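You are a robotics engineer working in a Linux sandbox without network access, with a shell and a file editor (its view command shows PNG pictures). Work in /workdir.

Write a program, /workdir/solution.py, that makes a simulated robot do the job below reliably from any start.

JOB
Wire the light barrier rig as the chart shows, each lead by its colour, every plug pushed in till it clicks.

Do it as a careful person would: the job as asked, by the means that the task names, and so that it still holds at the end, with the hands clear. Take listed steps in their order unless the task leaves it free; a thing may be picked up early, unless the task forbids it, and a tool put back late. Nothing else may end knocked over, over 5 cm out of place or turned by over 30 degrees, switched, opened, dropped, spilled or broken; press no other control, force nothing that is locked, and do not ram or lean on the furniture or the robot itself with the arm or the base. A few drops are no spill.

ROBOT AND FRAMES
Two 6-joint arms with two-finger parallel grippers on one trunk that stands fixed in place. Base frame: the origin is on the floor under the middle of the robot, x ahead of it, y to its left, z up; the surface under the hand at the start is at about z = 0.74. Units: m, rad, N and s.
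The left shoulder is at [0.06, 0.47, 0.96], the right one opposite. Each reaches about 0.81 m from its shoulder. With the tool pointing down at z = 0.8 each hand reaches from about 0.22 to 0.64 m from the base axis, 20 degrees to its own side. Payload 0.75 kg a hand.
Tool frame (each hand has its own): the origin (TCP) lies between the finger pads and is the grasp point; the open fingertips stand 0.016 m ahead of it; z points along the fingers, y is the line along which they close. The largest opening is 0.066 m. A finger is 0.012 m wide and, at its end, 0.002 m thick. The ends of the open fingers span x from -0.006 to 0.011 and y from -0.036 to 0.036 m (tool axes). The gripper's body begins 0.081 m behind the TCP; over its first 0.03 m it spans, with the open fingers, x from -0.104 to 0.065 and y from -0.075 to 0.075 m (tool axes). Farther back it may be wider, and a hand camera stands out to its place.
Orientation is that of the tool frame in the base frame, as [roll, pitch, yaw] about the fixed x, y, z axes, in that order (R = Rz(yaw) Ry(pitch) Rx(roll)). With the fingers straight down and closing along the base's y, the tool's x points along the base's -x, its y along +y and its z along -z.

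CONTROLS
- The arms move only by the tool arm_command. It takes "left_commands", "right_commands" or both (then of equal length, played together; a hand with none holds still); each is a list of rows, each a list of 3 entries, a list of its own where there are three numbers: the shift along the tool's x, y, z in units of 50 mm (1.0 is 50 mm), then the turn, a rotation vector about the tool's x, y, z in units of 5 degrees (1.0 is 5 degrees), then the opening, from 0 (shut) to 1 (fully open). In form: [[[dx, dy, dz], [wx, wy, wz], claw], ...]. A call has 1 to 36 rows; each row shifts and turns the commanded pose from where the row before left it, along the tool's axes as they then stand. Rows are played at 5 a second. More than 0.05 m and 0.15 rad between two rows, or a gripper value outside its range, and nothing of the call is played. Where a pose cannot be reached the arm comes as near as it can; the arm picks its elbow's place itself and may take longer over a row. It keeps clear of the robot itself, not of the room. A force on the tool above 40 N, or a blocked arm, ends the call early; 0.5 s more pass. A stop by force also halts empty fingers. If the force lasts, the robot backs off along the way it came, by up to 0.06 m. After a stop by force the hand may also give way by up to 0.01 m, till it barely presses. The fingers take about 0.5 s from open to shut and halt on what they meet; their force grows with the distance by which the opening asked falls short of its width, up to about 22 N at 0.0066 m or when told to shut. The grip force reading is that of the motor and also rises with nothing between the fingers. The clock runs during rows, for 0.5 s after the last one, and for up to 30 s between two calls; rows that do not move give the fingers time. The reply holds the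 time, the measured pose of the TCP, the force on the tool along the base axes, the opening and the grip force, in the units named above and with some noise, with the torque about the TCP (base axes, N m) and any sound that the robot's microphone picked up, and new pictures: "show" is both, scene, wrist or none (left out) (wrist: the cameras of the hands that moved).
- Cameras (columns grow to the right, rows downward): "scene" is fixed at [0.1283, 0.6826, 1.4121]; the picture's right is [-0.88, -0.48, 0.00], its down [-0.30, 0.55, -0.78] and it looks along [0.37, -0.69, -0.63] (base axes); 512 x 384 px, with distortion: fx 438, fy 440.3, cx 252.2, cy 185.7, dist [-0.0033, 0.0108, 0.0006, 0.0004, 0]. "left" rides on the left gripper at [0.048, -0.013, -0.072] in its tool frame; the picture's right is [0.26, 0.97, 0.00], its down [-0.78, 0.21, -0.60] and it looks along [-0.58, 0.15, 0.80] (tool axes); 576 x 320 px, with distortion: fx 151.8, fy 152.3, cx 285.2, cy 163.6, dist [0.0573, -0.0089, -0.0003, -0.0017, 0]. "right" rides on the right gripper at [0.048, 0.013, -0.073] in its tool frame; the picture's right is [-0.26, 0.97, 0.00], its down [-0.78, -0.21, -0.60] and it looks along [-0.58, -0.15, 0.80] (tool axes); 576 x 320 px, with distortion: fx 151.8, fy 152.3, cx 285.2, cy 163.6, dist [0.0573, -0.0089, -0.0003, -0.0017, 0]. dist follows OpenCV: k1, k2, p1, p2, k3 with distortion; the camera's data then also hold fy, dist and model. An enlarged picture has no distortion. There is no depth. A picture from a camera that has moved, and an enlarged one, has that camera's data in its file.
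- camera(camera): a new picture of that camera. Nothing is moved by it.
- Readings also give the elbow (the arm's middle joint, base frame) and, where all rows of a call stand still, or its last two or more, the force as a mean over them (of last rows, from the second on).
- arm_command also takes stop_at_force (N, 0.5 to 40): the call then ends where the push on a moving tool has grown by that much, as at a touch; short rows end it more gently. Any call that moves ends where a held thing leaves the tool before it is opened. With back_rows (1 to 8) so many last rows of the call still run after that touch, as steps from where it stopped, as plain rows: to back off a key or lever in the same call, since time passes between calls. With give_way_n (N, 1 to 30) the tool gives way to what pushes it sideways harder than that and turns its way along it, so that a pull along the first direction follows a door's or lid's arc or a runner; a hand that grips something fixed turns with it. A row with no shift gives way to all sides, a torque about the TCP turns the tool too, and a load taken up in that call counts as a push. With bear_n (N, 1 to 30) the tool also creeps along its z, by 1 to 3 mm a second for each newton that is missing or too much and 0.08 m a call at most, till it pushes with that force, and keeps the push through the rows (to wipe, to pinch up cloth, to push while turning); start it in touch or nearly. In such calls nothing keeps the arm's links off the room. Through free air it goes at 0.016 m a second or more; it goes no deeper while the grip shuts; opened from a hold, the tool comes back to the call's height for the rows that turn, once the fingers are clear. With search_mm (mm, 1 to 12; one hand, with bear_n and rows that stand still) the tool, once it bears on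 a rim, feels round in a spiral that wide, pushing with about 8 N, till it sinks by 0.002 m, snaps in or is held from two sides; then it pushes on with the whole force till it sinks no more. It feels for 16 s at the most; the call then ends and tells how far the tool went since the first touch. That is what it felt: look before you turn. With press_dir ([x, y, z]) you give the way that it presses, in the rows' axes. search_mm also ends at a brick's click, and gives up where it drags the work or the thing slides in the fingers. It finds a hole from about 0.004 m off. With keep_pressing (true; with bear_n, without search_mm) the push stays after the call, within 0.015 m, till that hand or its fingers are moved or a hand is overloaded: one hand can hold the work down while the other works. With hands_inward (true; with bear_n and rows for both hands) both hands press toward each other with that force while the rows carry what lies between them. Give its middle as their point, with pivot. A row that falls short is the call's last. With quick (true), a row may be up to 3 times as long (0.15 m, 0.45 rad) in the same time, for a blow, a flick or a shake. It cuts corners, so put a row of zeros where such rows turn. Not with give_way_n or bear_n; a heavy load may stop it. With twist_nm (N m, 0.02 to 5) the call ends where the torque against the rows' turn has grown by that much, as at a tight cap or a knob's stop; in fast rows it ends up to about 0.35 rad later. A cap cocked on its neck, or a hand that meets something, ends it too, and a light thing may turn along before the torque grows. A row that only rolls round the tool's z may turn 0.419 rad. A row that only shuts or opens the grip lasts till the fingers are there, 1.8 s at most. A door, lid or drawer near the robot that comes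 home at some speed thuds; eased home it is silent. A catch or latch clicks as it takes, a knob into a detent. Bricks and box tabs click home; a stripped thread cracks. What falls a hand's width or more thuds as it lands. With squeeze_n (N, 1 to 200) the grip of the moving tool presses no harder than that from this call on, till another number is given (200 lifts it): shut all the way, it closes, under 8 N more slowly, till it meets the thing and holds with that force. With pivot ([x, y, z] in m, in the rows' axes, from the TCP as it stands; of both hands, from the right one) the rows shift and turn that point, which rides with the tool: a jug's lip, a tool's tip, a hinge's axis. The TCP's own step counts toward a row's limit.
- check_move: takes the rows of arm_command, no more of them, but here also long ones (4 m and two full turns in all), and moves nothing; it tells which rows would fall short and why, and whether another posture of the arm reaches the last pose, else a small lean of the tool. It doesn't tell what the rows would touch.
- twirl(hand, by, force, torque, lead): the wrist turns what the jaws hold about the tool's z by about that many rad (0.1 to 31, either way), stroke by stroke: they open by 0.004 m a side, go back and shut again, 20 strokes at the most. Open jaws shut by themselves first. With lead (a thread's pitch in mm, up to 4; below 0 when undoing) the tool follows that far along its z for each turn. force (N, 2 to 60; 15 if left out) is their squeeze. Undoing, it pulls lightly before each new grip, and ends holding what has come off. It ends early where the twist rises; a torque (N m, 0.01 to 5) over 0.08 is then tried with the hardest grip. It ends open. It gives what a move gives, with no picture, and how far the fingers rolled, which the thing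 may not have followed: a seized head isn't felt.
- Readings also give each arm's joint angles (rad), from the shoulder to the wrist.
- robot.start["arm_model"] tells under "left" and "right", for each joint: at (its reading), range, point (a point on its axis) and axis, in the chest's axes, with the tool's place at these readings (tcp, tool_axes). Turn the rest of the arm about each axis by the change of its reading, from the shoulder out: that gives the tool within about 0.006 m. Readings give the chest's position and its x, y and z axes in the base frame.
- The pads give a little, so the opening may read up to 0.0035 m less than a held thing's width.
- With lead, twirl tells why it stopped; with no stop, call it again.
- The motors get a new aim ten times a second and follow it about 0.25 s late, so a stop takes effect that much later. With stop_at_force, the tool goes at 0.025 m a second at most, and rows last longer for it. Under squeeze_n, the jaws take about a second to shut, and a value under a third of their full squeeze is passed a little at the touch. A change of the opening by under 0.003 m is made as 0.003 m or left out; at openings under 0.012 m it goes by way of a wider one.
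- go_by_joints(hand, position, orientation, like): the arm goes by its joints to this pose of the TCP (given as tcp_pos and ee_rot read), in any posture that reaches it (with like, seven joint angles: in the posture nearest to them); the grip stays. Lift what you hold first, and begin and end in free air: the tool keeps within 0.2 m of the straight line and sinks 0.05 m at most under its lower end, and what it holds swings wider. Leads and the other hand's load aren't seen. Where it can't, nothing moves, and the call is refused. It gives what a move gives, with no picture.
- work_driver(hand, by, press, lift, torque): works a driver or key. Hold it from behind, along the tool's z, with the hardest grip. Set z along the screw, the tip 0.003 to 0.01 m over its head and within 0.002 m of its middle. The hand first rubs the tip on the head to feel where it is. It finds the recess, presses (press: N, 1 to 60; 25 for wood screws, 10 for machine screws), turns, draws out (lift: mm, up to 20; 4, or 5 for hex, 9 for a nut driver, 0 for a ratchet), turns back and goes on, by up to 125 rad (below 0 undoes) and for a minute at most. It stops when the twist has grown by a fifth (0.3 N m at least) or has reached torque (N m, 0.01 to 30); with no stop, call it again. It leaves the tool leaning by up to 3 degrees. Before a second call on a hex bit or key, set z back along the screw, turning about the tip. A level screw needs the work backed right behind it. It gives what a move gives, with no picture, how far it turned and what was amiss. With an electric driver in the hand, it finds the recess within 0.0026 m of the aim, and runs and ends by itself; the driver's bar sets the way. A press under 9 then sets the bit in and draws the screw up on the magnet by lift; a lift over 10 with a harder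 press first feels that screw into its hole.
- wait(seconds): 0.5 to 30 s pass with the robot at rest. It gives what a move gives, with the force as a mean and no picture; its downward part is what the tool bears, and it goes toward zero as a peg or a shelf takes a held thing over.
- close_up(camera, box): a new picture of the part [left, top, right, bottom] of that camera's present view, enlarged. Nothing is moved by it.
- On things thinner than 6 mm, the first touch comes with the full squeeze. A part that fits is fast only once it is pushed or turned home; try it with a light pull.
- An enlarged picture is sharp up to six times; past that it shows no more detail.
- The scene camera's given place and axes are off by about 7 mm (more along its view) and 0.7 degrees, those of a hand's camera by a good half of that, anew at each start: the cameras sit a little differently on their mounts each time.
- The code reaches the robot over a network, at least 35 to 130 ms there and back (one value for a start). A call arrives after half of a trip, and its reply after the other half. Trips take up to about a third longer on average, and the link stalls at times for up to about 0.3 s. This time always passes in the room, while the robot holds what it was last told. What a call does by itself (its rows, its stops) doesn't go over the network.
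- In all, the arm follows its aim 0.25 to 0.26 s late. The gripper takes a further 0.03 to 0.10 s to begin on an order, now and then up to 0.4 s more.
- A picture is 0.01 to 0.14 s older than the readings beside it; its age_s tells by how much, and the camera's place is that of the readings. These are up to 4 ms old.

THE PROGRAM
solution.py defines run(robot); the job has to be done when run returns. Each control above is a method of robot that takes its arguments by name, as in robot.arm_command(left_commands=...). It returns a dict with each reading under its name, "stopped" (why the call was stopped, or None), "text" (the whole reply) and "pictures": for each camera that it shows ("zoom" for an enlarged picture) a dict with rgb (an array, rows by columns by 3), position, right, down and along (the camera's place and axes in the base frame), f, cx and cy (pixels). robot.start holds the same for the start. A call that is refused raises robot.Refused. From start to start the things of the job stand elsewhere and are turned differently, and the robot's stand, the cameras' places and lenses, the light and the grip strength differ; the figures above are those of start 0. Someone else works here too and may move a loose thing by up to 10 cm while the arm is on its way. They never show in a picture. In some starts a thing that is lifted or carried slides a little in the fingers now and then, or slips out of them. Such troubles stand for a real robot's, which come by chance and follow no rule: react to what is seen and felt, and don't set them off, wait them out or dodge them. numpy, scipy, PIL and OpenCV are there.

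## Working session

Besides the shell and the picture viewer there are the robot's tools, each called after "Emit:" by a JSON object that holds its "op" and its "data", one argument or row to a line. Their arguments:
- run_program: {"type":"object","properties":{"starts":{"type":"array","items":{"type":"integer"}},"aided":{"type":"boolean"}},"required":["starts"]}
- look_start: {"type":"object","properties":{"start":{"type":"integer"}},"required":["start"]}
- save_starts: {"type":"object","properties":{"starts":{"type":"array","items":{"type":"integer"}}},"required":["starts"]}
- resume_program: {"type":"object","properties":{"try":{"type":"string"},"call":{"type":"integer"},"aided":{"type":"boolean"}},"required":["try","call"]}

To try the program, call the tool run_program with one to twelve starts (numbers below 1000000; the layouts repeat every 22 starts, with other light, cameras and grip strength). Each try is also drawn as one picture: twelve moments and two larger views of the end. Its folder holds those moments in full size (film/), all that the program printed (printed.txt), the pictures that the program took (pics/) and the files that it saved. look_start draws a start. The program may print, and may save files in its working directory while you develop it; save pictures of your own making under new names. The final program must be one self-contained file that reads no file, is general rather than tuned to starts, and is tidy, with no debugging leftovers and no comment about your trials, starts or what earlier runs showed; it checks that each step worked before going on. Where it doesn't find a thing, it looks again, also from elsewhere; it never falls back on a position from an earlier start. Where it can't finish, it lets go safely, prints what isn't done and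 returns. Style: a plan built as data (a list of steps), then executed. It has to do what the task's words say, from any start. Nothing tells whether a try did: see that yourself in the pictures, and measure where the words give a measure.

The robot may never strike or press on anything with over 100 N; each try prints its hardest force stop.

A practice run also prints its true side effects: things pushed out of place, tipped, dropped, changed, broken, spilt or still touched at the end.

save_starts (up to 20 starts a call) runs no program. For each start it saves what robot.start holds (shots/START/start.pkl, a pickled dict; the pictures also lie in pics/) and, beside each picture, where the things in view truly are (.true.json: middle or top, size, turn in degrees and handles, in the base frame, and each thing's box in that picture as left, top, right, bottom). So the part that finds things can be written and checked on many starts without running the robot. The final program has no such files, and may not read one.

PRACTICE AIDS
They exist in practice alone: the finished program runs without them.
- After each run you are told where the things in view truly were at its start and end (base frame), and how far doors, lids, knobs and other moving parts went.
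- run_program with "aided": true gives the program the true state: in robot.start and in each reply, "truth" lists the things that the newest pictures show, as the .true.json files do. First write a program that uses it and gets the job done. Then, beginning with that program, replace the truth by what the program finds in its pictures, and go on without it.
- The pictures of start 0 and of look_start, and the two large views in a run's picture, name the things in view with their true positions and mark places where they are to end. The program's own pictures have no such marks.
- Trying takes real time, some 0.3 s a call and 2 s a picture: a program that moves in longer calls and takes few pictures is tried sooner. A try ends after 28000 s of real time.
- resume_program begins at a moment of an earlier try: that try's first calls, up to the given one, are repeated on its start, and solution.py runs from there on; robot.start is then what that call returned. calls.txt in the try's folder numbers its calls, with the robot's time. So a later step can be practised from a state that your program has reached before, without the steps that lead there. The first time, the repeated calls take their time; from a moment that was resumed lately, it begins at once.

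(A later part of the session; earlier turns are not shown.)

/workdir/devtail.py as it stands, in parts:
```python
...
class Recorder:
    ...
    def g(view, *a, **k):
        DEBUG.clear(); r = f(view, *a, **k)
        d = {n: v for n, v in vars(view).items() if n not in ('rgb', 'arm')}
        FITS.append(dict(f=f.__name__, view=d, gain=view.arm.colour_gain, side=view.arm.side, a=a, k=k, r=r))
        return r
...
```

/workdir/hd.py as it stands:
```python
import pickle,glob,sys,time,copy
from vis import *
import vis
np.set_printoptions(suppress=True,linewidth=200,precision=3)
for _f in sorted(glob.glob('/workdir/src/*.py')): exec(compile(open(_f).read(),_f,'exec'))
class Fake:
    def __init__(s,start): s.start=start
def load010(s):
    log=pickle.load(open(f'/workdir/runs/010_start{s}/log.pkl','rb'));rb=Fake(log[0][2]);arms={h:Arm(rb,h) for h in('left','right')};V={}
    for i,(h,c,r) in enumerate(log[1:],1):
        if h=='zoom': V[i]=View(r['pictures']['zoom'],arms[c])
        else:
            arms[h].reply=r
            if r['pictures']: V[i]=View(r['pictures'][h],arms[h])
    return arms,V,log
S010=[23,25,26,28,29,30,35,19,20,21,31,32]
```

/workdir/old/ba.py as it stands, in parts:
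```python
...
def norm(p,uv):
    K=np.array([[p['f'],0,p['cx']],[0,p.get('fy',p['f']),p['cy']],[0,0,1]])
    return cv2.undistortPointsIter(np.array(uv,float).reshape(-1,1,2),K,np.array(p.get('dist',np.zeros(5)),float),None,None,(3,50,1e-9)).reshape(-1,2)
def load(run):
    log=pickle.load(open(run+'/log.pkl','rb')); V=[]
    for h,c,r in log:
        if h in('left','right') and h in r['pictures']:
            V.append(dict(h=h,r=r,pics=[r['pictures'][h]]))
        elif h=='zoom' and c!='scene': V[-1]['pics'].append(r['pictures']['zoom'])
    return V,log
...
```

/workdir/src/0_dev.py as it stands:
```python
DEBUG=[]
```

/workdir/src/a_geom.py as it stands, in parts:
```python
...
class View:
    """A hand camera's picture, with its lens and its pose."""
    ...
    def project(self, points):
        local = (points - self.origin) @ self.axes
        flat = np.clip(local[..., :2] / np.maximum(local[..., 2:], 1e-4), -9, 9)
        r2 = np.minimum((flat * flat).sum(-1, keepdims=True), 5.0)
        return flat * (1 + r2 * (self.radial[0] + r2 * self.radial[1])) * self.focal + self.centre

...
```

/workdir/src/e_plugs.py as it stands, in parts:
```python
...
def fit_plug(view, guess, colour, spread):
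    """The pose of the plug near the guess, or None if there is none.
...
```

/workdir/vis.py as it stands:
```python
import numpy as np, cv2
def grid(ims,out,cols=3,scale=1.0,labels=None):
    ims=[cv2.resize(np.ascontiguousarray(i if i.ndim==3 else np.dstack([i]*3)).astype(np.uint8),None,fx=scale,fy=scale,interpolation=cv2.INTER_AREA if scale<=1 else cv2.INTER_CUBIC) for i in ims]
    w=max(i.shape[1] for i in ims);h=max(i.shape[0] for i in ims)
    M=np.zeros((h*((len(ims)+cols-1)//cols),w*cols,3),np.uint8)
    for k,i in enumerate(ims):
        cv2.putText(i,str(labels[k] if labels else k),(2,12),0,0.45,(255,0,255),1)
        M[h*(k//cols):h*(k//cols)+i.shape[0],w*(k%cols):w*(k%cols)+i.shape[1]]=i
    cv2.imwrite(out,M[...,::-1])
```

Emit:
{"op": "run_program", "data": {
  "starts": [0,1,8],
  "aided": true
}}

```text
start 0: the program ran to its end; ended at 1036 s after 960 calls; force stops 12, the hardest at 40 N; side effects: none; picture: runs/019_start0/film.png
truly, at the start (base frame, m): yellow lead middle [0.324, 0.308, 0.743]; yellow plug middle [0.316, 0.149, 0.747], turned 178.0 degrees; yellow plug middle [0.362, 0.153, 0.747], turned 16.0 degrees; orange lead middle [0.36, -0.143, 0.748]; orange plug middle [0.373, 0.012, 0.747], turned 164.0 degrees; orange plug middle [0.418, 0.004, 0.747], turned -7.0 degrees; black lead middle [0.468, 0.329, 0.743]; black plug middle [0.477, 0.169, 0.747], turned 180.0 degrees; black plug middle [0.522, 0.179, 0.747], turned -176.0 degrees; purple lead middle [0.415, -0.232, 0.743]; purple plug middle [0.32, -0.104, 0.747], turned -158.0 degrees; purple plug middle [0.36, -0.082, 0.747], turned 36.0 degrees
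truly, at the end (base frame, m): yellow lead middle [0.347, 0.258, 0.748]; yellow plug middle [0.367, 0.049, 0.748], turned 31.0 degrees; yellow plug middle [0.545, 0.325, 0.775], turned 100.0 degrees; orange lead middle [0.382, 0.049, 0.753]; orange plug middle [0.513, 0.055, 0.748], turned -83.0 degrees; orange plug middle [0.545, 0.082, 0.775], turned 78.0 degrees; black lead middle [0.35, -0.191, 0.748]; black plug middle [0.545, -0.185, 0.775], turned -106.0 degrees; black plug middle [0.366, -0.013, 0.748], turned 152.0 degrees; purple lead middle [0.434, -0.153, 0.756]; purple plug middle [0.544, -0.305, 0.776], turned 81.0 degrees; purple plug middle [0.545, -0.015, 0.776], turned -87.0 degrees

start 1: the program ran to its end; ended at 841 s after 797 calls; force stops 2, the hardest at 40 N; side effects: none; picture: runs/019_start1/film.png
truly, at the start (base frame, m): yellow lead middle [0.246, 0.323, 0.743]; yellow plug middle [0.284, 0.167, 0.747], turned -163.0 degrees; yellow plug middle [0.327, 0.185, 0.747], turned 32.0 degrees; orange lead middle [0.357, -0.259, 0.744]; orange plug middle [0.425, -0.113, 0.748], turned 164.0 degrees; orange plug middle [0.452, -0.135, 0.748], turned -35.0 degrees; black lead middle [0.431, 0.205, 0.743]; black plug middle [0.437, 0.045, 0.747], turned 179.0 degrees; black plug middle [0.482, 0.053, 0.747], turned -178.0 degrees; purple lead middle [0.363, -0.114, 0.743]; purple plug middle [0.274, 0.019, 0.747], turned -160.0 degrees; purple plug middle [0.316, 0.039, 0.747], turned -155.0 degrees; wiring chart middle [0.743, -0.01, 0.873], turned -79.0 degrees
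truly, at the end (base frame, m): yellow lead middle [0.314, 0.287, 0.749]; yellow plug middle [0.385, 0.112, 0.748], turned -143.0 degrees; yellow plug middle [0.495, 0.325, 0.776], turned -92.0 degrees; orange lead middle [0.387, 0.04, 0.754]; orange plug middle [0.495, 0.205, 0.776], turned 83.0 degrees; orange plug middle [0.324, 0.017, 0.748], turned 4.0 degrees; black lead middle [0.406, 0.0, 0.755]; black plug middle [0.495, -0.185, 0.775], turned -93.0 degrees; black plug middle [0.507, 0.021, 0.747], turned 8.0 degrees; purple lead middle [0.368, -0.162, 0.767]; purple plug middle [0.495, -0.304, 0.776], turned -81.0 degrees; purple plug middle [0.495, -0.014, 0.775], turned 84.0 degrees

start 8: the program ran to its end; ended at 890 s after 787 calls; force stops 4, the hardest at 40 N; side effects: none; picture: runs/019_start8/film.png
truly, at the start (base frame, m): yellow lead middle [0.277, 0.315, 0.743]; yellow plug middle [0.276, 0.155, 0.747], turned -179.0 degrees; yellow plug middle [0.322, 0.162, 0.747], turned 29.0 degrees; orange lead middle [0.444, -0.22, 0.743]; orange plug middle [0.427, -0.061, 0.747], turned 173.0 degrees; orange plug middle [0.473, -0.063, 0.747], turned 9.0 degrees; black lead middle [0.411, 0.415, 0.743]; black plug middle [0.481, 0.271, 0.747], turned -157.0 degrees; black plug middle [0.519, 0.297, 0.747], turned -154.0 degrees; purple lead middle [0.387, -0.079, 0.743]; purple plug middle [0.42, 0.062, 0.747], turned 176.0 degrees; purple plug middle [0.465, 0.062, 0.747], turned 6.0 degrees
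truly, at the end (base frame, m): yellow lead middle [0.414, 0.308, 0.751]; yellow plug middle [0.534, 0.163, 0.748], turned 102.0 degrees; yellow plug middle [0.545, 0.425, 0.776], turned -93.0 degrees; orange lead middle [0.439, 0.177, 0.765]; orange plug middle [0.544, 0.304, 0.777], turned -89.0 degrees; orange plug middle [0.545, 0.182, 0.776], turned -91.0 degrees; black lead middle [0.429, 0.072, 0.752]; black plug middle [0.545, -0.085, 0.775], turned -96.0 degrees; black plug middle [0.574, 0.234, 0.747], turned -52.0 degrees; purple lead middle [0.417, -0.032, 0.752]; purple plug middle [0.545, 0.086, 0.776], turned -92.0 degrees; purple plug middle [0.545, -0.205, 0.775], turned -88.0 degrees
```

```bash
cd /workdir; grep -v '^     ' runs/019_start0/out.txt | sed 's/array//g; s/  */ /g' | head -90
```

```text
 cal [0 1 2 3 4 5 6 7] [0, 2, 5, 7] [-0. -0.2 -0.1 -0.2 -0.1 -0.2 -0. -0.3] rms 0.16
 cal [3 4 5 6] [3, 4, 5, 6] [-1. 0.6 0.7 -0.4 0.6 -0.5 0.2 -0.4] rms 0.45
 cal [6 7] [6, 7] [ 0.7 0.5 -0.6 0.2] rms 0.38
 cal [2 3 4 5 6] [2, 3, 5, 6] [ 0.9 0.2 0.6 -0.1 0.6 0. -0.9 0.1] rms 0.43
 cal [5 6 7] [5, 6, 7] [1.4 0.2 1. 0.1 0.1 0.1] rms 0.57
CAL right [ 0. -1. -1.1 43.4 26.2 26.4] [-5.1 2.3 2.2 -2.9 -3.4 0.7] [556.4 17.8] 0.6 [36 t=27]
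 cal [0 1 2 3 4 5 6 7] [0, 2, 5, 7] [ 0.1 -0.1 -0.1 -0.2 -0.1 -0.1 0. -0.1] rms 0.49
 cal [2 3 4] [2, 3, 4] [-0.2 0.3 0. -0.2 0.1 -0.4] rms 0.48
 cal [0 1 2 3 4 5] [0, 2, 3, 5] [-0. 0. 0.6 0.1 0.5 -0. -0.3 -0.1] rms 0.48
 cal [1 2 3 4 5] [1, 2, 4, 5] [ 3.9 -1.5 -0. -0.3 -0.7 0.9 -1.2 1.2] rms 0.80
 cal [0 1 2] [0, 1, 2] [ 0.2 1.6 -0.3 0.8 -0.5 0.6] rms 0.85
CAL left [ 15.3 3.1 -5.2 -29.9 -1. 42.2] [ 7.2 1.4 -2.9 -2. 5.6 -1. ] [565.9 8.4] -0.3 [72 t=56]
CHART [17, 1] yooypbbp
SOCKET 0 yellow left 20.0 0.0 [75 t=63]
 survey left yellow [135.8 134.4 -51.3] [[316.0, 148.0, -83], [362.0, 152.0, -83]] [81 t=69]
 grip left cost 0.29 [25. 20. 0. 0.] clutter 0.05
 hover [ -1.1 1.1 2.1 12.2 1.6 -39.6] sup 0.92 like 1.45 truth [ 0.6 0.2 -2.8] [83 t=74]
 grip left cost -0.03 [31. 20. 0. 0.] clutter 0.00
 low [-0.1 0.9 0.3 1.1 0.1 1.6] sup 0.94 like 1.48 truth [ 1.5 0.3 -3.1]
 down 11 [ 0.4 0.4 10.4] down 4 [-0.2 1.2 4.2] down 0 [ 0.7 -1.8 -0. ] opening 13.8
 held [ 0.3 -0.4 -0.4 -0.2 -0.9] sup 0.93 like 1.47 truth [ 0.7 1.5 -1.7] [91 t=84]
 ring [ 0.7 -0.2 -0.1] score 0.85 unexpl 0.05 blur 0.7
 !! 110 None snap 
SOCKET 3 yellow left 20.0 -16.0 [113 t=103]
 survey left yellow [134.4 -52.4] [[310.0, 148.0, -75]] [119 t=108]
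 grip left cost 0.31 [25. 20. 0. 0.] clutter 0.05
 hover [ -1.1 0.8 2. 8. 2.1 -10.8] sup 0.91 like 1.44 truth [ 0.4 0.4 -1.6] [121 t=113]
 grip left cost -0.04 [31. 20. 0. 0.] clutter 0.00
 low [-0.2 0.9 0.5 4. 1. 3.1] sup 0.92 like 1.48 truth [ 1.4 0.5 -2.2]
 down 11 [-0.6 -0.8 10.3] down 4 [-1.2 -0.6 2.6] down 0 [-0.2 0.2 0.1] opening 13.8
 held [-0.7 -0.6 -0.7 0.3 0.2] sup 1.00 like 1.45 truth [ 1.6 2.2 -1.4] [129 t=123]
 ring [ 0.9 -0.3 0. ] score 0.90 unexpl 0.04 blur 0.8
 !! 144 stopped in row 1 (left hand): the force on the tool passed its limit at 40 N (the readings are from after the stop); the commanded pose is now the measured one None 
 lay [340. 45.] 0 mat 1.00 [146 t=137]
 SETBACK the plug did not click [152 t=145]
 survey left yellow [133.1 -61.2] [[316.0, 42.0, -75]] [161 t=154]
 grip left cost 0.36 [25. 20. 0. 0.] clutter 0.05
 hover [ -3.5 3.1 2.2 15. 4. -51.5] sup 0.94 like 1.44 truth [ 1. 0.4 -3. ] [163 t=158]
 grip left cost 0.01 [31. 20. 0. 0.] clutter 0.00
 low [-0.1 0.4 0.2 -6.1 -1.3 0.8] sup 0.92 like 1.50 truth [ 1.5 0.4 -3. ]
 down 11 [-0. -0.2 11.5] down 4 [-0.9 -0.5 3.1] down 0 [-0.6 -0.3 -0.8] opening 13.6
 held [ 0.3 -0.2 0. 0.3 -0.1] sup 0.90 like 1.48 truth [ 1.7 1.8 -1.4] [171 t=168]
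 ring [0.9 0. 0.1] score 0.90 unexpl 0.03 blur 0.8
 !! 186 stopped in row 1 (left hand): the force on the tool passed its limit at 40 N (the readings are from after the stop); the commanded pose is now the measured one None 
 lay [400. 75.] 0 mat 1.00 [188 t=182]
 SETBACK the plug did not click [194 t=190]
 survey left yellow [133.8 -56.2] [[376.0, 63.0, -52]] [203 t=199]
 grip left cost 0.24 [25. 20. 0. 0.] clutter 0.04
 hover [ -4.2 1.4 2.9 11.9 8. -85.9] sup 0.97 like 1.47 truth [ 0.8 0.7 -3.6] [205 t=203]
 grip left cost 0.05 [28. 20. 0. 0.] clutter 0.01
 low [-0.2 0.1 -0.5 0.6 0.4 2.5] sup 0.92 like 1.50 truth [ 0.9 0.9 -3.2]
 down 11 [-1. -1.3 11.2] down 4 [-0.8 0.3 2. ] down 0 [0.5 0.8 1.3] opening 13.8
 held [ 0.3 -0.3 -2. 0. 0.3] sup 0.98 like 1.49 truth [ 2.2 1.8 -1.2] [213 t=212]
 ring [ 0.8 -0. 0. ] score 0.85 unexpl 0.03 blur 0.8
 !! 228 stopped in row 1 (left hand): the force on the tool passed its limit at 40 N (the readings are from after the stop); the commanded pose is now the measured one None 
 lay [340. 45.] 0 mat 1.00 [230 t=226]
 SETBACK the plug did not click [236 t=234]
 survey left yellow [135.8 -60.3] [[320.0, 40.0, -75]] [245 t=243]
 grip left cost 0.25 [25. 20. 0. 0.] clutter 0.04
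 hover [-1.4 3.2 2.4 14.9 4. -3.5] sup 0.91 like 1.45 truth [ 0.9 0.9 -3.2] [247 t=248]
 grip left cost -0.00 [31. 20. 0. 0.] clutter 0.00
 low [-0.2 0.4 -0.2 -4.3 -1.2 2.7] sup 0.92 like 1.50 truth [ 1.3 1. -2.9]
 down 11 [-0.6 0.2 10.3] down 4 [0.4 1.5 4. ] down 0 [-1.1 0.1 -1. ] opening 13.6
 held [ 1.1 0.2 -0.3 0.4 -0.1] sup 0.89 like 1.49 truth [ 2.6 1.6 -1.3] [255 t=257]
 ring [ 0.9 0.1 -0. ] score 0.88 unexpl 0.04 blur 0.8
 !! 273 stopped in row 1 (left hand): the force on the tool passed its limit at 40 N (the readings are from after the stop); the commanded pose is now the measured one None 
 lay [505. 45.] 0 mat 1.00 [275 t=273]
 SETBACK the plug did not click [281 t=281]
 survey left yellow [132.7 -61.9] [[511.0, -2.0, -38]] [290 t=290]
 grip left cost 0.65 [31. 20. -8. 0.] clutter 0.10
 hover [ 5.3 -17.3 1.8 10.3 11.8 -28. ] sup 0.95 like 1.36 truth [ 0.8 1.2 -1.6] [292 t=294]
 grip left cost 1.29 [46. 20. -8. 0.] clutter 0.00
 low [-0.6 0.2 0.7 -0.5 -0.6 1.2] sup 1.00 like 1.39 truth [ 1.4 1.5 -2.2]
 down 11 [ 1.2 1.4 12.9] down 4 [-0.7 2.5 2.4] down 0 [-0.3 -0.5 0.4] opening 13.4
 lay [340. 45.] 0 mat 1.00 [298 t=300]
FAILED 3
SOCKET 7 purple right 20.0 0.0 [304 t=311]
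 survey left purple [130.4 97.7 -58.7] [[361.0, -87.0, 112], [321.0, -107.0, 120]] [310 t=317]
 grip right cost 0.34 [31. 20. 0. 0.] clutter 0.06
 hover [-5.4 2.1 0.7 6.3 2.6 91.8] sup 0.92 like 1.47 truth [ 0.4 -2. -0.8] [313 t=325]
 grip right cost -0.02 [31. 20. 0. 0.] clutter 0.00
 low [ 0.6 -1.1 1. -11.8 -6.2 -4.4] sup 0.94 like 1.48 truth [ 1.7 -2.1 -2.2]
 down 11 [ 0.1 -2.3 12.8] down 4 [0.4 0.2 3.5] down 0 [-0.6 2. -1.2] opening 13.6
 held [ 1.4 0.4 1.8 -0.1 0.5] sup 0.94 like 1.49 truth [ 4.5 0.9 -2.2] [321 t=335]
 ring [0. 0.2 1. ] score 0.71 unexpl 0.04 blur 0.9
 !! 344 stopped in row 1 (right hand): the force on the tool passed its limit at 40 N (the readings are from after the stop); the commanded pose is now the measured one None 
 lay [325. -45.] 0 mat 1.00 [346 t=356]
 SETBACK the plug did not click [352 t=364]
 survey right purple [117.7 85.4 -56.8] [[326.0, -96.0, -8], [320.0, -49.0, 0]] [361 t=373]
 grip right cost 0.45 [25. 20. 0. 0.] clutter 0.07
```

```bash
cd /workdir && grep -n -E '^     |SOCKET|!!' runs/019_start0/out.txt | sed 's/array//g; s/  */ /g' | cut -c1-90 | head -36; cat > pushes.py <<'E'
import re,sys,glob
for f in sorted(glob.glob(f'runs/{int(sys.argv[1]):03d}_*/out.txt')):
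    print(f);cur=[];sock=''
    for l in open(f):
        if l.startswith('SOCKET'): sock=' '.join(l.split()[1:6])
        m=re.match(r'\s+(at|F) +(-?[\d.]+) \[(.*?)\] \[(.*?)\] \[(.*?)\]',l)
        if m: cur.append((m[1],float(m[2]),*[[float(x) for x in m[k].split()] for k in(3,4,5)]))
        elif '!!' in l: end=('STOP' if 'limit' in l else '')+('snap' if 'snap' in l else '')
        elif cur:
            print(' ',sock,'|',' '.join('%s%g:%.1f/%d'%(a[0],b,p[0],-F[0]) for a,b,p,r,F in cur[5:]),end);cur=[];end=''
E
python pushes.py 19
```

```text
14:SOCKET 0 yellow left 20.0 0.0 [75 t=63]
23: at -20.0 [-19.5 -0.5 -0. ] [0.1 0.2 0. ] [-9.8 3.6 3.5]
24: at -13.0 [-13.7 -0.1 -0.1] [-0. -0.2 -0.1] [-10.5 4.4 2.7]
25: at -8.0 [-8. 0.1 0.3] [ 0.2 -0.1 0. ] [-11.5 4.4 2.3]
26: at -5.0 [-4. 0.3 -0. ] [-0.2 -0.1 -0.1] [-11.2 4.2 2.6]
27: at -3.0 [-3. 0.7 -0.1] [0. 0.2 0.2] [-10.8 4.6 3. ]
28: at -1.0 [-1.1 0.1 -0.3] [0. 0.2 0.2] [-10.9 3.6 3.6]
29: at 1.0 [-0.4 -0.6 -0. ] [ 0.1 0.2 -0.4] [-12.3 3.1 4.1]
30: at 2.5 [ 1.6 -0.7 -0.3] [-0. 0.1 0.2] [-16. 4.7 5.2]
31: F 2 [ 2.1 -0.7 -0.3] [-0. 0. 0.5] [-11.3 3.5 5.8]
32: F 4 [ 3.4 -0.8 -0.2] [-0.1 0. 0.3] [-16.6 2.7 4.8]
33: F 6 [ 4.3 -0.8 -0.4] [ 0. -0.1 0.1] [-19.7 3.8 4.7]
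34: F 8 [ 4.5 -0.7 -0.4] [ 0. -0.1 0.2] [-23.5 3. 4.5]
35: F 10 [ 4.8 -1.2 -0.5] [0.1 0. 0.1] [-24.2 4.7 4.2]
36: F 12 [ 5.1 -1.3 -0.6] [-0. 0. 0.1] [-27.6 5.4 5.4]
37: F 14 [ 5.4 -1. -0.5] [-0. 0. 0.2] [-28.8 5.1 5.8]
38: F 16 [ 5.6 -1. -0.5] [-0.2 0.1 0.1] [-26.3 3.3 3.1]
39: F 18 [ 6.4 -1.1 -0.4] [-0.2 0.1 0. ] [-22.1 1.3 1. ]
40: !! 110 None snap 
41: F 19 [ 9.8 -1. 1. ] [-0.2 -0.5 -0. ] [-19.3 0. 1.9]
42:SOCKET 3 yellow left 20.0 -16.0 [113 t=103]
51: at -20.0 [-19. 0.1 0.9] [0.1 0.1 0.1] [-12.7 13.9 2.9]
52: at -13.0 [-13.8 0.1 0. ] [ 0.3 -0. -0.2] [-14.8 13.2 3. ]
53: at -8.0 [-8.2 -0.5 -1.8] [-0.2 0.1 -0.3] [-15.1 12.1 3.4]
54: at -5.0 [-3.4 0.2 0.1] [-0.1 -0.1 0.3] [-1.5 2.3 3.4]
55: at -3.0 [-3.5 -0.1 -0.6] [-0.1 -0. -0.1] [-15.9 14.2 2.7]
56: at -1.0 [-1. 0.1 0.9] [-0.1 -0. -0.1] [-15.7 14.1 2. ]
57: at 1.0 [-0.5 0.1 0.8] [0.1 0.2 0.4] [-18.1 16.5 6.7]
58: at 2.5 [-0.3 -0.9 -0.1] [ 0.2 0.2 -0. ] [-16.4 13.2 7.4]
59: F 2 [ 0.4 -1.2 -1. ] [ 0.3 0.2 -0.1] [-22.7 17.9 6.3]
60: F 4 [ 2.3 -1.4 -1.1] [ 0.2 0.1 -0.4] [-23.6 17.4 5. ]
61: F 6 [ 3.5 -1.3 -0.9] [ 0.1 0.1 -0.4] [-21.2 11.5 5.9]
62: F 8 [ 4.2 -1.5 -1.6] [ 0.3 0.4 -0.1] [-29.2 19.1 6.8]
63: F 10 [ 4.3 -1.8 -1.9] [ 0.3 0.5 -0.1] [-34.1 20. 7.8]
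64: !! 144 stopped in row 1 (left hand): the force on the tool passed its limit at 40 N (t
65: F 12 [ 4.2 -1.5 -2.2] [0.4 0.7 0.1] [-6. 7.2 1.6]
runs/019_start0/out.txt
  3 yellow left 20.0 -16.0 | a-1:-1.1/10 a1:-0.4/12 a2.5:1.6/16 F2:2.1/11 F4:3.4/16 F6:4.3/19 F8:4.5/23 F10:4.8/24 F12:5.1/27 F14:5.4/28 F16:5.6/26 F18:6.4/22 F19:9.8/19 snap
  3 yellow left 20.0 -16.0 | a-1:-1.0/15 a1:-0.5/18 a2.5:-0.3/16 F2:0.4/22 F4:2.3/23 F6:3.5/21 F8:4.2/29 F10:4.3/34 F12:4.2/6 STOP
  3 yellow left 20.0 -16.0 | a-1:-1.5/14 a1:-1.0/13 a2.5:-0.3/23 F2:-0.1/13 F4:2.0/22 F6:3.3/23 F8:3.7/28 F10:3.7/30 F12:3.7/6 STOP
  3 yellow left 20.0 -16.0 | a-1:-1.2/19 a1:-1.1/20 a2.5:-1.0/17 F2:-0.3/6 F4:2.4/10 F6:2.7/31 F8:3.4/22 F10:3.5/32 F12:3.4/7 STOP
  3 yellow left 20.0 -16.0 | a-1:-1.1/14 a1:-0.7/18 a2.5:0.1/22 F2:1.1/15 F4:2.8/19 F6:3.9/26 F8:4.5/17 F10:4.6/24 F12:4.7/30 F14:5.1/30 F16:5.3/32 F18:5.3/1 STOP
  7 purple right 20.0 0.0 | a-1:-1.3/10 a1:-0.6/13 a2.5:-0.5/17 F2:1.4/12 F4:3.4/15 F6:3.9/20 F8:4.0/26 F10:4.3/21 F12:4.4/26 F14:4.5/19 F16:4.6/25 F18:4.6/29 F19:4.8/31 F20:5.4/30 F21:6.0/32 F22:6.3/39 F23:7.6/-7 STOP
  4 purple right 20.0 24.0 | a-1:-1.4/10 a1:0.4/12 a2.5:2.0/16 F2:3.5/15 F4:3.8/15 F6:5.2/22 F8:5.5/25 F10:5.7/24 F12:6.1/17 F14:8.7/22 snap
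  1 orange left 20.0 0.0 | a-1:-2.0/13 a1:-0.5/12 a2.5:0.5/16 F2:1.5/6 F4:3.3/20 F6:4.0/22 F8:4.9/26 F10:5.2/28 F12:5.3/21 F14:5.9/12 F16:6.1/27 F18:10.1/20 snap
  1 orange left 20.0 0.0 | a-1:-2.4/13 a1:-2.1/19 a2.5:-1.7/22 F2:1.3/12 F4:2.5/28 F6:2.8/29 F8:3.1/29 F10:3.3/30 F12:3.9/5 STOP
  1 orange left 20.0 0.0 | a-1:-1.8/13 a1:-1.7/17 a2.5:-1.6/23 F2:0.9/17 F4:1.9/20 F6:2.7/24 F8:2.9/29 F10:3.1/31 F12:3.2/29 F14:3.4/36 F16:3.6/30 F18:3.5/5 STOP
  1 orange left 20.0 0.0 | a-1:-2.8/14 a1:-2.6/17 a2.5:-2.6/22 F2:-2.5/17 F4:-2.3/28 F6:-2.2/31 F8:-2.2/31 F10:-2.1/35 F12:-1.2/26 
  1 orange left 20.0 0.0 | a-1:-1.5/13 a1:-1.4/18 a2.5:-1.2/18 F2:-1.1/24 F4:-1.0/25 F6:2.3/16 F8:3.2/27 F10:3.5/27 F12:3.7/33 F14:3.8/34 F16:4.3/26 F18:4.3/7 STOP
  2 orange left 20.0 0.0 | a-1:-0.3/21 a1:-0.1/22 a2.5:0.8/19 F2:1.7/17 F4:2.8/11 F6:3.0/21 F8:4.0/27 F10:4.7/32 F12:5.3/6 F14:5.5/-4 STOP
  2 orange left 20.0 0.0 | a-1:-1.0/15 a1:-0.3/20 a2.5:1.4/22 F2:3.3/5 F4:4.2/9 F6:4.3/27 F8:4.6/32 F10:4.7/23 F12:4.8/-3 STOP
  6 black right 20.0 0.0 | a-1:-0.5/15 a1:0.3/-1 a2.5:0.8/16 F2:1.2/0 F4:1.6/21 F6:3.6/2 F8:4.2/24 F10:4.8/27 F12:5.1/26 F14:5.6/24 F16:9.0/25 snap
  6 black right 20.0 0.0 | a-1:-1.8/14 a1:-1.6/14 a2.5:-1.4/18 F2:-0.9/24 F4:-0.7/22 F6:3.0/19 F8:3.3/31 F10:3.8/24 F12:4.0/34 F14:5.1/-7 STOP
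  6 black right 20.0 0.0 | a-1:-1.7/12 a1:-1.5/18 a2.5:-1.1/13 F2:1.5/6 F4:3.6/22 F6:4.2/28 F8:4.5/31 F10:4.8/30 F12:5.1/28 F14:5.2/33 F16:6.5/36 F18:7.4/-8 STOP
  5 black right 20.0 8.0 | a-1:-1.1/11 a1:-0.1/13 a2.5:1.1/15 F2:1.7/17 F4:3.0/11 F6:4.1/20 F8:4.3/18 F10:4.7/23 F12:5.5/25 F14:5.7/29 F16:9.1/24 snap
runs/019_start1/out.txt
  3 yellow left 20.0 0.0 | a-1:-0.9/11 a1:-0.7/13 a2.5:1.4/14 F2:2.2/15 F4:3.0/13 F6:3.7/17 F8:4.5/17 F10:5.5/17 F12:5.8/25 F14:5.9/22 F16:10.1/20 snap
  3 yellow left 20.0 0.0 | a-1:-2.2/14 a1:-1.0/16 a2.5:0.2/7 F2:0.6/20 F4:1.8/9 F6:1.9/24 F8:2.0/18 F10:2.2/30 F12:2.4/23 
  3 yellow left 20.0 0.0 | a-1:-3.0/12 a1:-3.1/13 a2.5:-3.0/17 F2:-3.0/16 F4:-2.9/11 F6:-2.9/25 F8:-2.7/18 F10:-2.7/22 F12:-2.7/29 
  3 yellow left 20.0 0.0 | a-1:-2.8/13 a1:-2.9/3 a2.5:-2.9/12 F2:-2.9/19 F4:-2.8/23 F6:-2.6/9 F8:-2.6/9 F10:-2.7/29 F12:-2.6/29 
  4 purple right 20.0 8.0 | a-1:-0.9/10 a1:0.9/14 a2.5:1.5/15 F2:2.4/16 F4:3.5/16 F6:4.0/14 F8:4.7/19 F10:5.1/23 F12:5.4/23 F14:8.7/19 snap
  1 orange left 20.0 0.0 | a-1:-1.5/12 a1:-0.3/16 a2.5:-0.1/18 F2:1.4/12 F4:3.6/19 F6:4.7/24 F8:5.3/26 F10:5.7/25 F12:6.3/31 F14:10.1/30 snap
  2 orange left 20.0 0.0 | a-1:-1.3/8 a1:-1.6/12 a2.5:0.5/12 F2:1.2/14 F4:1.7/14 F6:2.2/18 F8:3.1/17 F10:4.0/16 F12:4.0/26 F14:4.1/25 F16:4.6/24 F18:4.7/33 F19:4.9/34 F20:5.1/32 F21:5.2/34 F22:5.5/38 F23:5.7/35 F24:5.9/38 F25:14.0/23 snap
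  2 orange left 20.0 0.0 | a-1:-2.8/8 a1:-2.5/14 a2.5:-2.6/11 F2:-2.6/21 F4:-2.5/16 F6:-2.5/24 F8:-2.4/26 F10:-2.4/26 F12:-2.3/25 
  2 orange left 20.0 0.0 | a-1:-2.9/13 a1:-3.0/14 a2.5:-2.9/16 F2:-2.8/10 F4:-2.8/21 F6:-2.8/20 F8:-2.7/24 F10:-2.6/20 F12:-2.6/26 
  2 orange left 20.0 0.0 | a-1:-2.7/11 a1:-2.7/13 a2.5:-2.5/16 F2:-2.5/19 F4:-2.4/15 F6:-2.4/21 F8:-2.4/25 F10:-2.3/28 F12:-2.2/31 
  2 orange left 20.0 0.0 | a-1:-1.4/13 a1:-1.2/14 a2.5:-0.9/18 F2:0.3/15 F4:0.9/17 F6:2.0/22 F8:2.2/25 F10:2.4/24 F12:2.6/24 F14:2.8/29 F16:2.9/27 F18:2.9/-4 STOP
  6 black right 20.0 0.0 | a-1:-2.3/9 a1:-1.0/16 a2.5:-0.8/20 F2:2.0/13 F4:3.4/21 F6:3.5/25 F8:3.8/27 F10:3.9/26 F12:4.3/29 F14:4.8/27 F16:5.0/30 F18:5.1/0 STOP
  5 black right 20.0 0.0 | a-1:-1.3/8 a1:-0.1/13 a2.5:0.4/15 F2:1.5/16 F4:3.6/17 F6:4.6/18 F8:5.0/23 F10:5.2/20 F12:6.2/28 F14:9.6/20 snap
runs/019_start8/out.txt
  3 yellow left 20.0 0.0 | a-1:-1.1/8 a1:0.1/14 a2.5:1.1/13 F2:1.9/17 F4:2.0/15 F6:2.9/14 F8:3.6/22 F10:4.0/23 F12:4.4/24 F14:4.7/27 F16:4.8/26 F18:5.1/31 F19:5.3/26 F20:5.7/32 F21:10.1/25 snap
  3 yellow left 20.0 0.0 | a-1:-1.8/12 a1:-1.2/14 a2.5:-1.4/17 F2:-1.4/21 F4:-1.3/6 F6:-1.4/25 F8:-1.2/16 F10:-1.1/20 F12:-1.1/26 
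  7 purple right 20.0 0.0 | a-1:-2.3/11 a1:0.2/14 a2.5:1.3/14 F2:1.6/16 F4:3.8/10 F6:4.7/22 F8:5.0/24 F10:5.1/24 F12:5.5/25 F14:6.1/30 F16:9.8/22 snap
  7 purple right 20.0 0.0 | a-1:-0.8/13 a1:-0.3/13 a2.5:0.4/15 F2:1.6/11 F4:3.4/20 F6:4.3/12 F8:4.4/26 F10:4.4/26 F12:4.7/23 F14:5.0/27 F16:5.2/35 F18:5.4/34 F19:5.5/-4 STOP
  4 purple left 20.0 -8.0 | a-1:-1.0/13 a1:0.3/8 a2.5:1.0/17 F2:2.3/9 F4:4.1/9 F6:4.5/16 F8:5.3/24 F10:5.5/16 F12:5.7/29 F14:5.9/27 F16:9.6/17 snap
  1 orange left 20.0 0.0 | a-1:-1.4/12 a1:-0.6/15 a2.5:1.8/17 F2:2.0/11 F4:2.3/15 F6:4.1/5 F8:4.8/21 F10:5.5/13 F12:5.9/30 F14:6.4/15 F16:10.9/28 snap
  1 orange left 20.0 0.0 | a-1:-2.4/11 a1:-2.3/17 a2.5:-2.5/21 F2:-2.4/22 F4:-2.4/22 F6:-2.3/27 F8:-2.2/27 F10:-1.2/24 F12:1.9/32 
  1 orange left 20.0 0.0 |  
  2 orange left 20.0 0.0 | a-1:-0.9/14 a1:-0.9/18 a2.5:-0.8/22 F2:-0.7/17 F4:2.2/12 F6:3.8/24 F8:3.9/24 F10:4.1/24 F12:4.3/27 F14:5.4/33 F16:6.8/32 F18:13.1/28 snap
  2 orange left 20.0 0.0 | a-1:-1.9/13 a1:-1.8/14 a2.5:0.8/15 F2:1.9/8 F4:2.0/21 F6:2.5/18 F8:2.7/16 F10:2.7/17 F12:2.8/24 F14:2.9/22 F16:3.1/31 F18:3.4/36 F19:3.9/27 F20:4.4/27 F21:4.7/36 F22:4.9/7 STOP
  6 black right 20.0 0.0 | a-1:-0.5/11 a1:-0.1/13 a2.5:1.1/15 F2:1.6/15 F4:2.3/12 F6:2.6/16 F8:4.0/20 F10:5.0/21 F12:5.9/27 F14:6.3/29 F16:8.6/21 snap
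  6 black right 20.0 0.0 | a-1:-1.5/15 a1:-0.3/19 a2.5:0.3/20 F2:2.5/22 F4:4.5/25 F6:5.6/13 F8:5.8/31 F10:6.0/29 F12:6.1/27 F14:6.0/1 STOP
  6 black right 20.0 0.0 | a-1:-1.3/12 a1:-1.1/19 a2.5:0.1/22 F2:0.3/24 F4:1.9/21 F6:2.9/18 F8:3.2/28 F10:3.3/25 F12:3.5/25 F14:3.6/31 F16:3.6/2 STOP
  5 black left 20.0 -16.0 | a-1:-1.4/15 a1:-0.5/18 a2.5:1.6/14 F2:2.0/12 F4:2.8/14 F6:4.4/25 F8:5.0/22 F10:6.1/29 F12:6.6/33 F14:6.3/25 F16:10.4/26 snap
```

```bash
cd /workdir && cat > pushes.py <<'E'
import re,sys,glob,numpy as np
np.set_printoptions(suppress=True,linewidth=220,precision=1)
def vec(s): return np.array([float(x) for x in s.split()])
def pushes(run):
  for f in sorted(glob.glob(f'runs/{int(run):03d}_*/out.txt')):
    cur=[];sock='';end=''
    for l in open(f):
        m=re.match(r'\s+(at|F) +(-?[\d.]+) \[(.*?)\] \[(.*?)\] \[(.*?)\]',l)
        if m: cur.append((m[1],float(m[2]),*[vec(m[k]) for k in(3,4,5)]));continue
        if '!!' in l: end=('STOP' if 'limit' in l else '')+('snap' if 'snap' in l else '');continue
        if cur: yield dict(s=f.split('start')[1].split('/')[0],sock=sock,held=held,ring=ring,cur=cur,end=end,call=call,ht=ht);cur=[];end=''
        if l.startswith('SOCKET'): w=l.split();sock='%s%s %s%d'%(w[1],w[2][0],w[3][0],abs(float(w[5])))
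        if l.startswith('  held'): v=re.findall(r'\[(.*?)\]',l);held=vec(v[0]);call=v[-1].split()[0];ht=vec(v[1]) if len(v)>2 else None
        if l.startswith('  ring'): ring=vec(re.findall(r'\[(.*?)\]',l)[0])
if __name__=='__main__':
  for p in pushes(sys.argv[1]):
    c=p['cur'];g=lambda t,v:next((x[2] for x in c if x[:2]==(t,v)),None)
    if len(sys.argv)>2: o=' '.join('%s%g:%.1f/%d'%(a[0],b,q[0],np.linalg.norm(F)) for a,b,q,r,F in c[int(sys.argv[2]):])
    else: o='held %s t%s ring %s a1 %.1f F10 %s last F%d %s'%(p['held'],p['ht'],p['ring'],g('at',1)[0],g('F',10),c[-1][1],c[-1][2])
    print(re.sub(' +',' ',' '.join([p['s'],p['call'],p['sock'],o,p['end']])))
E
python pushes.py 19
```

```text
0 91 0y l0 held [ 0.3 -0.4 -0.4 -0.2 -0.9] t[ 0.7 1.5 -1.7] ring [ 0.7 -0.2 -0.1] a1 -0.4 F10 [ 4.8 -1.2 -0.5] last F19 [ 9.8 -1. 1. ] snap
0 129 3y l16 held [-0.7 -0.6 -0.7 0.3 0.2] t[ 1.6 2.2 -1.4] ring [ 0.9 -0.3 0. ] a1 -0.5 F10 [ 4.3 -1.8 -1.9] last F12 [ 4.2 -1.5 -2.2] STOP
0 171 3y l16 held [ 0.3 -0.2 0. 0.3 -0.1] t[ 1.7 1.8 -1.4] ring [0.9 0. 0.1] a1 -1.0 F10 [ 3.7 -2. -2. ] last F12 [ 3.7 -1.8 -2.2] STOP
0 213 3y l16 held [ 0.3 -0.3 -2. 0. 0.3] t[ 2.2 1.8 -1.2] ring [ 0.8 -0. 0. ] a1 -1.1 F10 [ 3.5 -1.9 -2.5] last F12 [ 3.4 -1.6 -2.5] STOP
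0 255 3y l16 held [ 1.1 0.2 -0.3 0.4 -0.1] t[ 2.6 1.6 -1.3] ring [ 0.9 0.1 -0. ] a1 -0.7 F10 [ 4.6 -1.3 -1.4] last F18 [ 5.3 -1.3 -1.7] STOP
0 321 7p r0 held [ 1.4 0.4 1.8 -0.1 0.5] t[ 4.5 0.9 -2.2] ring [0. 0.2 1. ] a1 -0.6 F10 [ 4.3 1. -3.1] last F23 [ 7.6 0.7 -1.9] STOP
0 371 7p r0 held [ 0.7 0.2 -0.7 -0.5 -0. ] t[ 4.5 1.3 -1.6] ring [-0. 0.1 0.6] a1 0.4 F10 [5.7 0.1 0.7] last F14 [8.7 0.1 0.7] snap
0 406 4p r24 held [ 3.5 0.5 1. -0.4 0.7] t[ 1.7 0.7 -1.8] ring [ 0.8 -0.1 -0.1] a1 -0.5 F10 [ 5.2 1.2 -0.3] last F18 [10.1 -0.6 1.6] snap
0 464 1o l0 held [ 0. -0.6 0.2 0.5 0.5] t[ 1.3 2.3 -2.5] ring [ 1.1 -0.3 -0. ] a1 -2.1 F10 [ 3.3 -1.1 -4.6] last F12 [ 3.9 -1. -5.4] STOP
0 506 1o l0 held [ 0.5 -0.6 0.8 0.2 0.3] t[ 1.7 2.1 -2.5] ring [ 1. -0.1 0.1] a1 -1.7 F10 [ 3.1 -1.1 -3.5] last F18 [ 3.5 -0.9 -3.7] STOP
0 551 1o l0 held [-1. 0. -0.2 8.2 -1.8] t[ 1.7 1.5 -2.5] ring [ 1. -0.1 0.2] a1 -2.6 F10 [-2.1 -4.4 -4.2] last F12 [-1.2 -4.4 -3.7] 
0 593 1o l0 held [ 0.2 -0.4 0.9 -0.5 0.4] t[ 1. 1.4 -1.8] ring [ 1.1 -0.1 0.1] a1 -1.4 F10 [ 3.5 -0.9 -2.6] last F18 [ 4.3 -0.5 -3.5] STOP
0 638 2o l0 held [ 0.3 -0.4 -2.7 -9.3 -0.5] t[ 1.1 1.9 -1.7] ring [ 0.3 -0.2 0.3] a1 -0.1 F10 [ 4.7 -0.9 -0.4] last F14 [ 5.5 -0.8 -0.1] STOP
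0 681 2o l0 held [-0.4 -0.4 -1.8 -3.1 -0.1] t[ 1.3 1.9 -1.8] ring [ 1. -0.2 0.1] a1 -0.3 F10 [ 4.7 -0.7 -0.2] last F12 [ 4.8 -0.6 -0.2] STOP
0 723 2o l0 held [ 1.2 -0.7 -1. -0.5 -0.1] t[ 1. 1.9 -1.6] ring [ 0.9 -0.1 0.1] a1 0.3 F10 [ 4.8 -1.2 0. ] last F16 [ 9. -0.7 0.5] snap
0 780 6b r0 held [-1. 0.3 1.3 -0.9 0.2] t[ 3.2 0.9 -1.4] ring [ 1.1 -0.1 -0.1] a1 -1.6 F10 [ 3.8 1.1 -3.3] last F14 [ 5.1 1.3 -3.6] STOP
0 823 6b r0 held [-0.7 0.1 1.9 2.6 -0.2] t[ 3.1 1.1 -1. ] ring [ 0.9 -0. 0.1] a1 -1.5 F10 [ 4.8 0.6 -3. ] last F18 [ 7.4 0.7 -4. ] STOP
0 868 6b r0 held [-0.8 0.7 2.4 -0.8 -0.6] t[ 2.9 1. -1.4] ring [0.9 0.2 0. ] a1 -0.1 F10 [4.7 0.6 0.1] last F16 [9.1 0.3 0.5] snap
1 125 0y l0 held [ 0.2 -0.1 -4. 0.1 0.3] t[ 5.5 -1.3 -1.8] ring [ 2.4 -0.1 0.8] a1 -0.7 F10 [ 5.5 -0.3 -0.7] last F16 [10.1 -0.1 1.9] snap
1 161 3y l0 held [ 0.6 -0.4 -2.7 -2.3 -0.2] t[ 4.7 -1. -2.8] ring [ 1.6 -0.1 0.2] a1 -1.0 F10 [ 2.2 -1.1 -1.7] last F12 [ 2.4 -1.1 -1.8] 
1 203 3y l0 held [ 0.7 -0.7 0.6 0.3 0. ] t[ 5.1 -1.3 -3.1] ring [ 1.6 -0.2 0.2] a1 -3.1 F10 [-2.7 -3.8 -2.1] last F12 [-2.7 -3.8 -2.1] 
1 245 3y l0 held [ 0.8 -0.5 0.9 -0.4 0.3] t[ 4.2 -1.7 -3. ] ring [ 1.7 -0.2 0.2] a1 -2.9 F10 [-2.7 -3.9 -1.1] last F12 [-2.6 -3.9 -1. ] 
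1 324 7p r0 held [ 0.6 -0.2 0. 0.5 -0. ] t[ 1.5 -2.1 -2.1] ring [ 0.1 -0.3 0.3] a1 0.9 F10 [5.1 0. 0.2] last F14 [8.7 0.1 0.5] snap
1 367 4p r8 held [ 1.4 0.2 -0.7 -2.5 0.2] t[ 2.7 -2.5 -0.5] ring [ 0.9 -0.6 -0.4] a1 -0.3 F10 [ 5.7 0.6 -0.1] last F14 [10.1 0.8 0.1] snap
1 423 1o l0 held [ 2. -0.4 -3.3 -0.5 -0.2] t[ 4.7 -1.8 -1.9] ring [ 1.9 -0. 0.5] a1 -1.6 F10 [ 4. -1.2 -0.9] last F25 [14. -0.2 1.7] snap
1 495 2o l0 held [-1.2 -0.7 1.9 0.3 0.1] t[ 5.1 -1.8 -2.6] ring [ 1.8 -0.1 0.1] a1 -2.5 F10 [-2.4 -4. -2.2] last F12 [-2.3 -3.9 -2.3] 
1 537 2o l0 held [-0. -0.4 0.7 0.3 0.1] t[ 4.6 -1.4 -2.6] ring [ 1.9 -0.1 0.3] a1 -3.0 F10 [-2.6 -3.5 -2. ] last F12 [-2.6 -3.4 -2. ] 
1 579 2o l0 held [ 1. -0.2 -0.7 1.2 -0.1] t[ 5.5 -1.5 -2.4] ring [1.7 0.1 0.2] a1 -2.7 F10 [-2.3 -3.3 -2.5] last F12 [-2.2 -3.3 -2.5] 
1 621 2o l0 held [ 0.1 -0.4 -0.4 0.1 0.1] t[ 4.8 -1.7 -2.3] ring [ 1.9 -0.1 0.3] a1 -1.2 F10 [ 2.4 -0.4 -2.1] last F18 [ 2.9 -1.1 -3. ] STOP
1 687 6b r0 held [-0.4 -0. 1.2 2.6 -0.7] t[ 1.6 -2.1 -1.8] ring [ 0.6 -0.5 -0. ] a1 -1.0 F10 [ 3.9 0.3 -2.3] last F18 [ 5.1 0.5 -2.8] STOP
1 732 6b r0 held [-0.9 0. 1.4 0.1 -0.7] t[ 2.2 -2.2 -1.8] ring [ 0.6 -0.5 -0.2] a1 -0.1 F10 [5.2 0.1 0.1] last F14 [9.6 0.3 0.5] snap
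8 89 0y l0 held [ 0.7 -0.4 0. 0.2 0.2] t[-3.4 7.4 -3.5] ring [ 2.9 -0.1 2.2] a1 0.1 F10 [ 4. -0.8 -0.4] last F21 [10.1 -0.6 1.8] snap
8 129 3y l0 held [-1.8 0. 1.3 0.3 -0.5] t[-0.8 7.5 -2.6] ring [1.4 0.3 1.3] a1 -1.2 F10 [-1.1 -3.5 -3. ] last F12 [-1.1 -3.7 -3.1] 
8 171 3y l0 held [ 0.4 0.1 0.2 -0.3 -0.6] t[-1.3 7.2 -2.8] ring [1.6 0.3 1.4] a1 0.2 F10 [ 5.1 -1.1 0.3] last F16 [ 9.8 -1. 0.8] snap
8 208 7p r0 held [-3.4 0.3 -3.4 0.4 -0.1] t[ 2.2 7.5 -1.3] ring [ 0.1 -0.4 -0.8] a1 -0.3 F10 [ 4.4 -0.2 -1.2] last F19 [ 5.5 0.1 -1.7] STOP
8 254 7p r0 held [ 1.8 0. 0.3 0.2 -0. ] t[ 3.1 8.1 -0.7] ring [-0.2 -0.6 -0.9] a1 0.3 F10 [ 5.5 0.2 -0.2] last F16 [ 9.6 -0.3 0.8] snap
8 291 4p l8 held [ 0.2 -0.4 -0.8 -0.5 0.1] t[-1. 7.5 -0.9] ring [1.2 0.3 0.9] a1 -0.6 F10 [ 5.5 -1.1 0.2] last F16 [10.9 -1.3 1.5] snap
8 355 1o l0 held [ 1.4 -0.3 -2.3 0.7 -0. ] t[-2. 7.2 -4.2] ring [2.7 0.4 1.6] a1 -2.3 F10 [-1.2 -1.7 -4.1] last F12 [ 1.9 -1.7 -1.9] Traceback (most recent call last):
  File "/workdir/pushes.py", line 19, in <module>
    else: o='held %s t%s ring %s a1 %.1f F10 %s last F%d %s'%(p['held'],p['ht'],p['ring'],g('at',1)[0],g('F',10),c[-1][1],c[-1][2])
                                                                                          ~~~~~~~~~^^^
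TypeError: 'NoneType' object is not subscriptable
```

```bash
cd /workdir && cat >> hd.py <<'E'
def rundir(n,s): return f'/workdir/runs/{int(n):03d}_start{s}'
def loadrun(n,s): return pickle.load(open(rundir(n,s)+'/log.pkl','rb'))
def fitview(n,s,F):
    v=View.__new__(View);vars(v).update(F['view'])
    v.rgb=(cv2.imread(rundir(n,s)+'/pics/%03d_zoom.png'%v.call)[...,::-1]*F['gain']).astype(np.float32);return v
def dots(v,P,im=None,c=(255,0,0)):
    im=np.clip(v.rgb,0,255).astype(np.uint8).copy() if im is None else im
    for p in v.project(P): cv2.circle(im,tuple(int(x) for x in np.round(p*16)),16,c,-1,cv2.LINE_AA,4)
    return im
E
cat > t3.py <<'E'
from hd import *
ims=[];lab=[]
for s in (0,1,8):
    L,FF=loadrun(19,s)
    H=[F for F in FF if F['f']=='fit_plug' and F['a'][2][0]==4]
    for F in H[::3]:
        v=fitview(19,s,F);r=fit_plug(v,*F['a']);ims.append(dots(v,DEBUG[-1][1])[:,150:430]);lab.append(f'{s}:{v.call}')
vis.grid(ims[:15],'v/a.png',5,1,lab)
E
rm v/a.png; python t3.py
```

```text
[ WARN:0@0.336] global loadsave.cpp:275 findDecoder imread_('/workdir/runs/019_start0/pics/213_zoom.png'): can't open/read file: check file path/integrity
Traceback (most recent call last):
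  File "/workdir/t3.py", line 7, in <module>
    v=fitview(19,s,F);r=fit_plug(v,*F['a']);ims.append(dots(v,DEBUG[-1][1])[:,150:430]);lab.append(f'{s}:{v.call}')
  File "/workdir/hd.py", line 21, in fitview
    v.rgb=(cv2.imread(rundir(n,s)+'/pics/%03d_zoom.png'%v.call)[...,::-1]*F['gain']).astype(np.float32);return v
           ~~~~~~~~~~~~~~~~~~~~~~~~~~~~~~~~~~~~~~~~~~~~~~~~~~~~^^^^^^^^^^
TypeError: 'NoneType' object is not subscriptable
```

View /workdir/v/a.png

```text
The path /workdir/v/a.png does not exist. Please provide a valid path.
```

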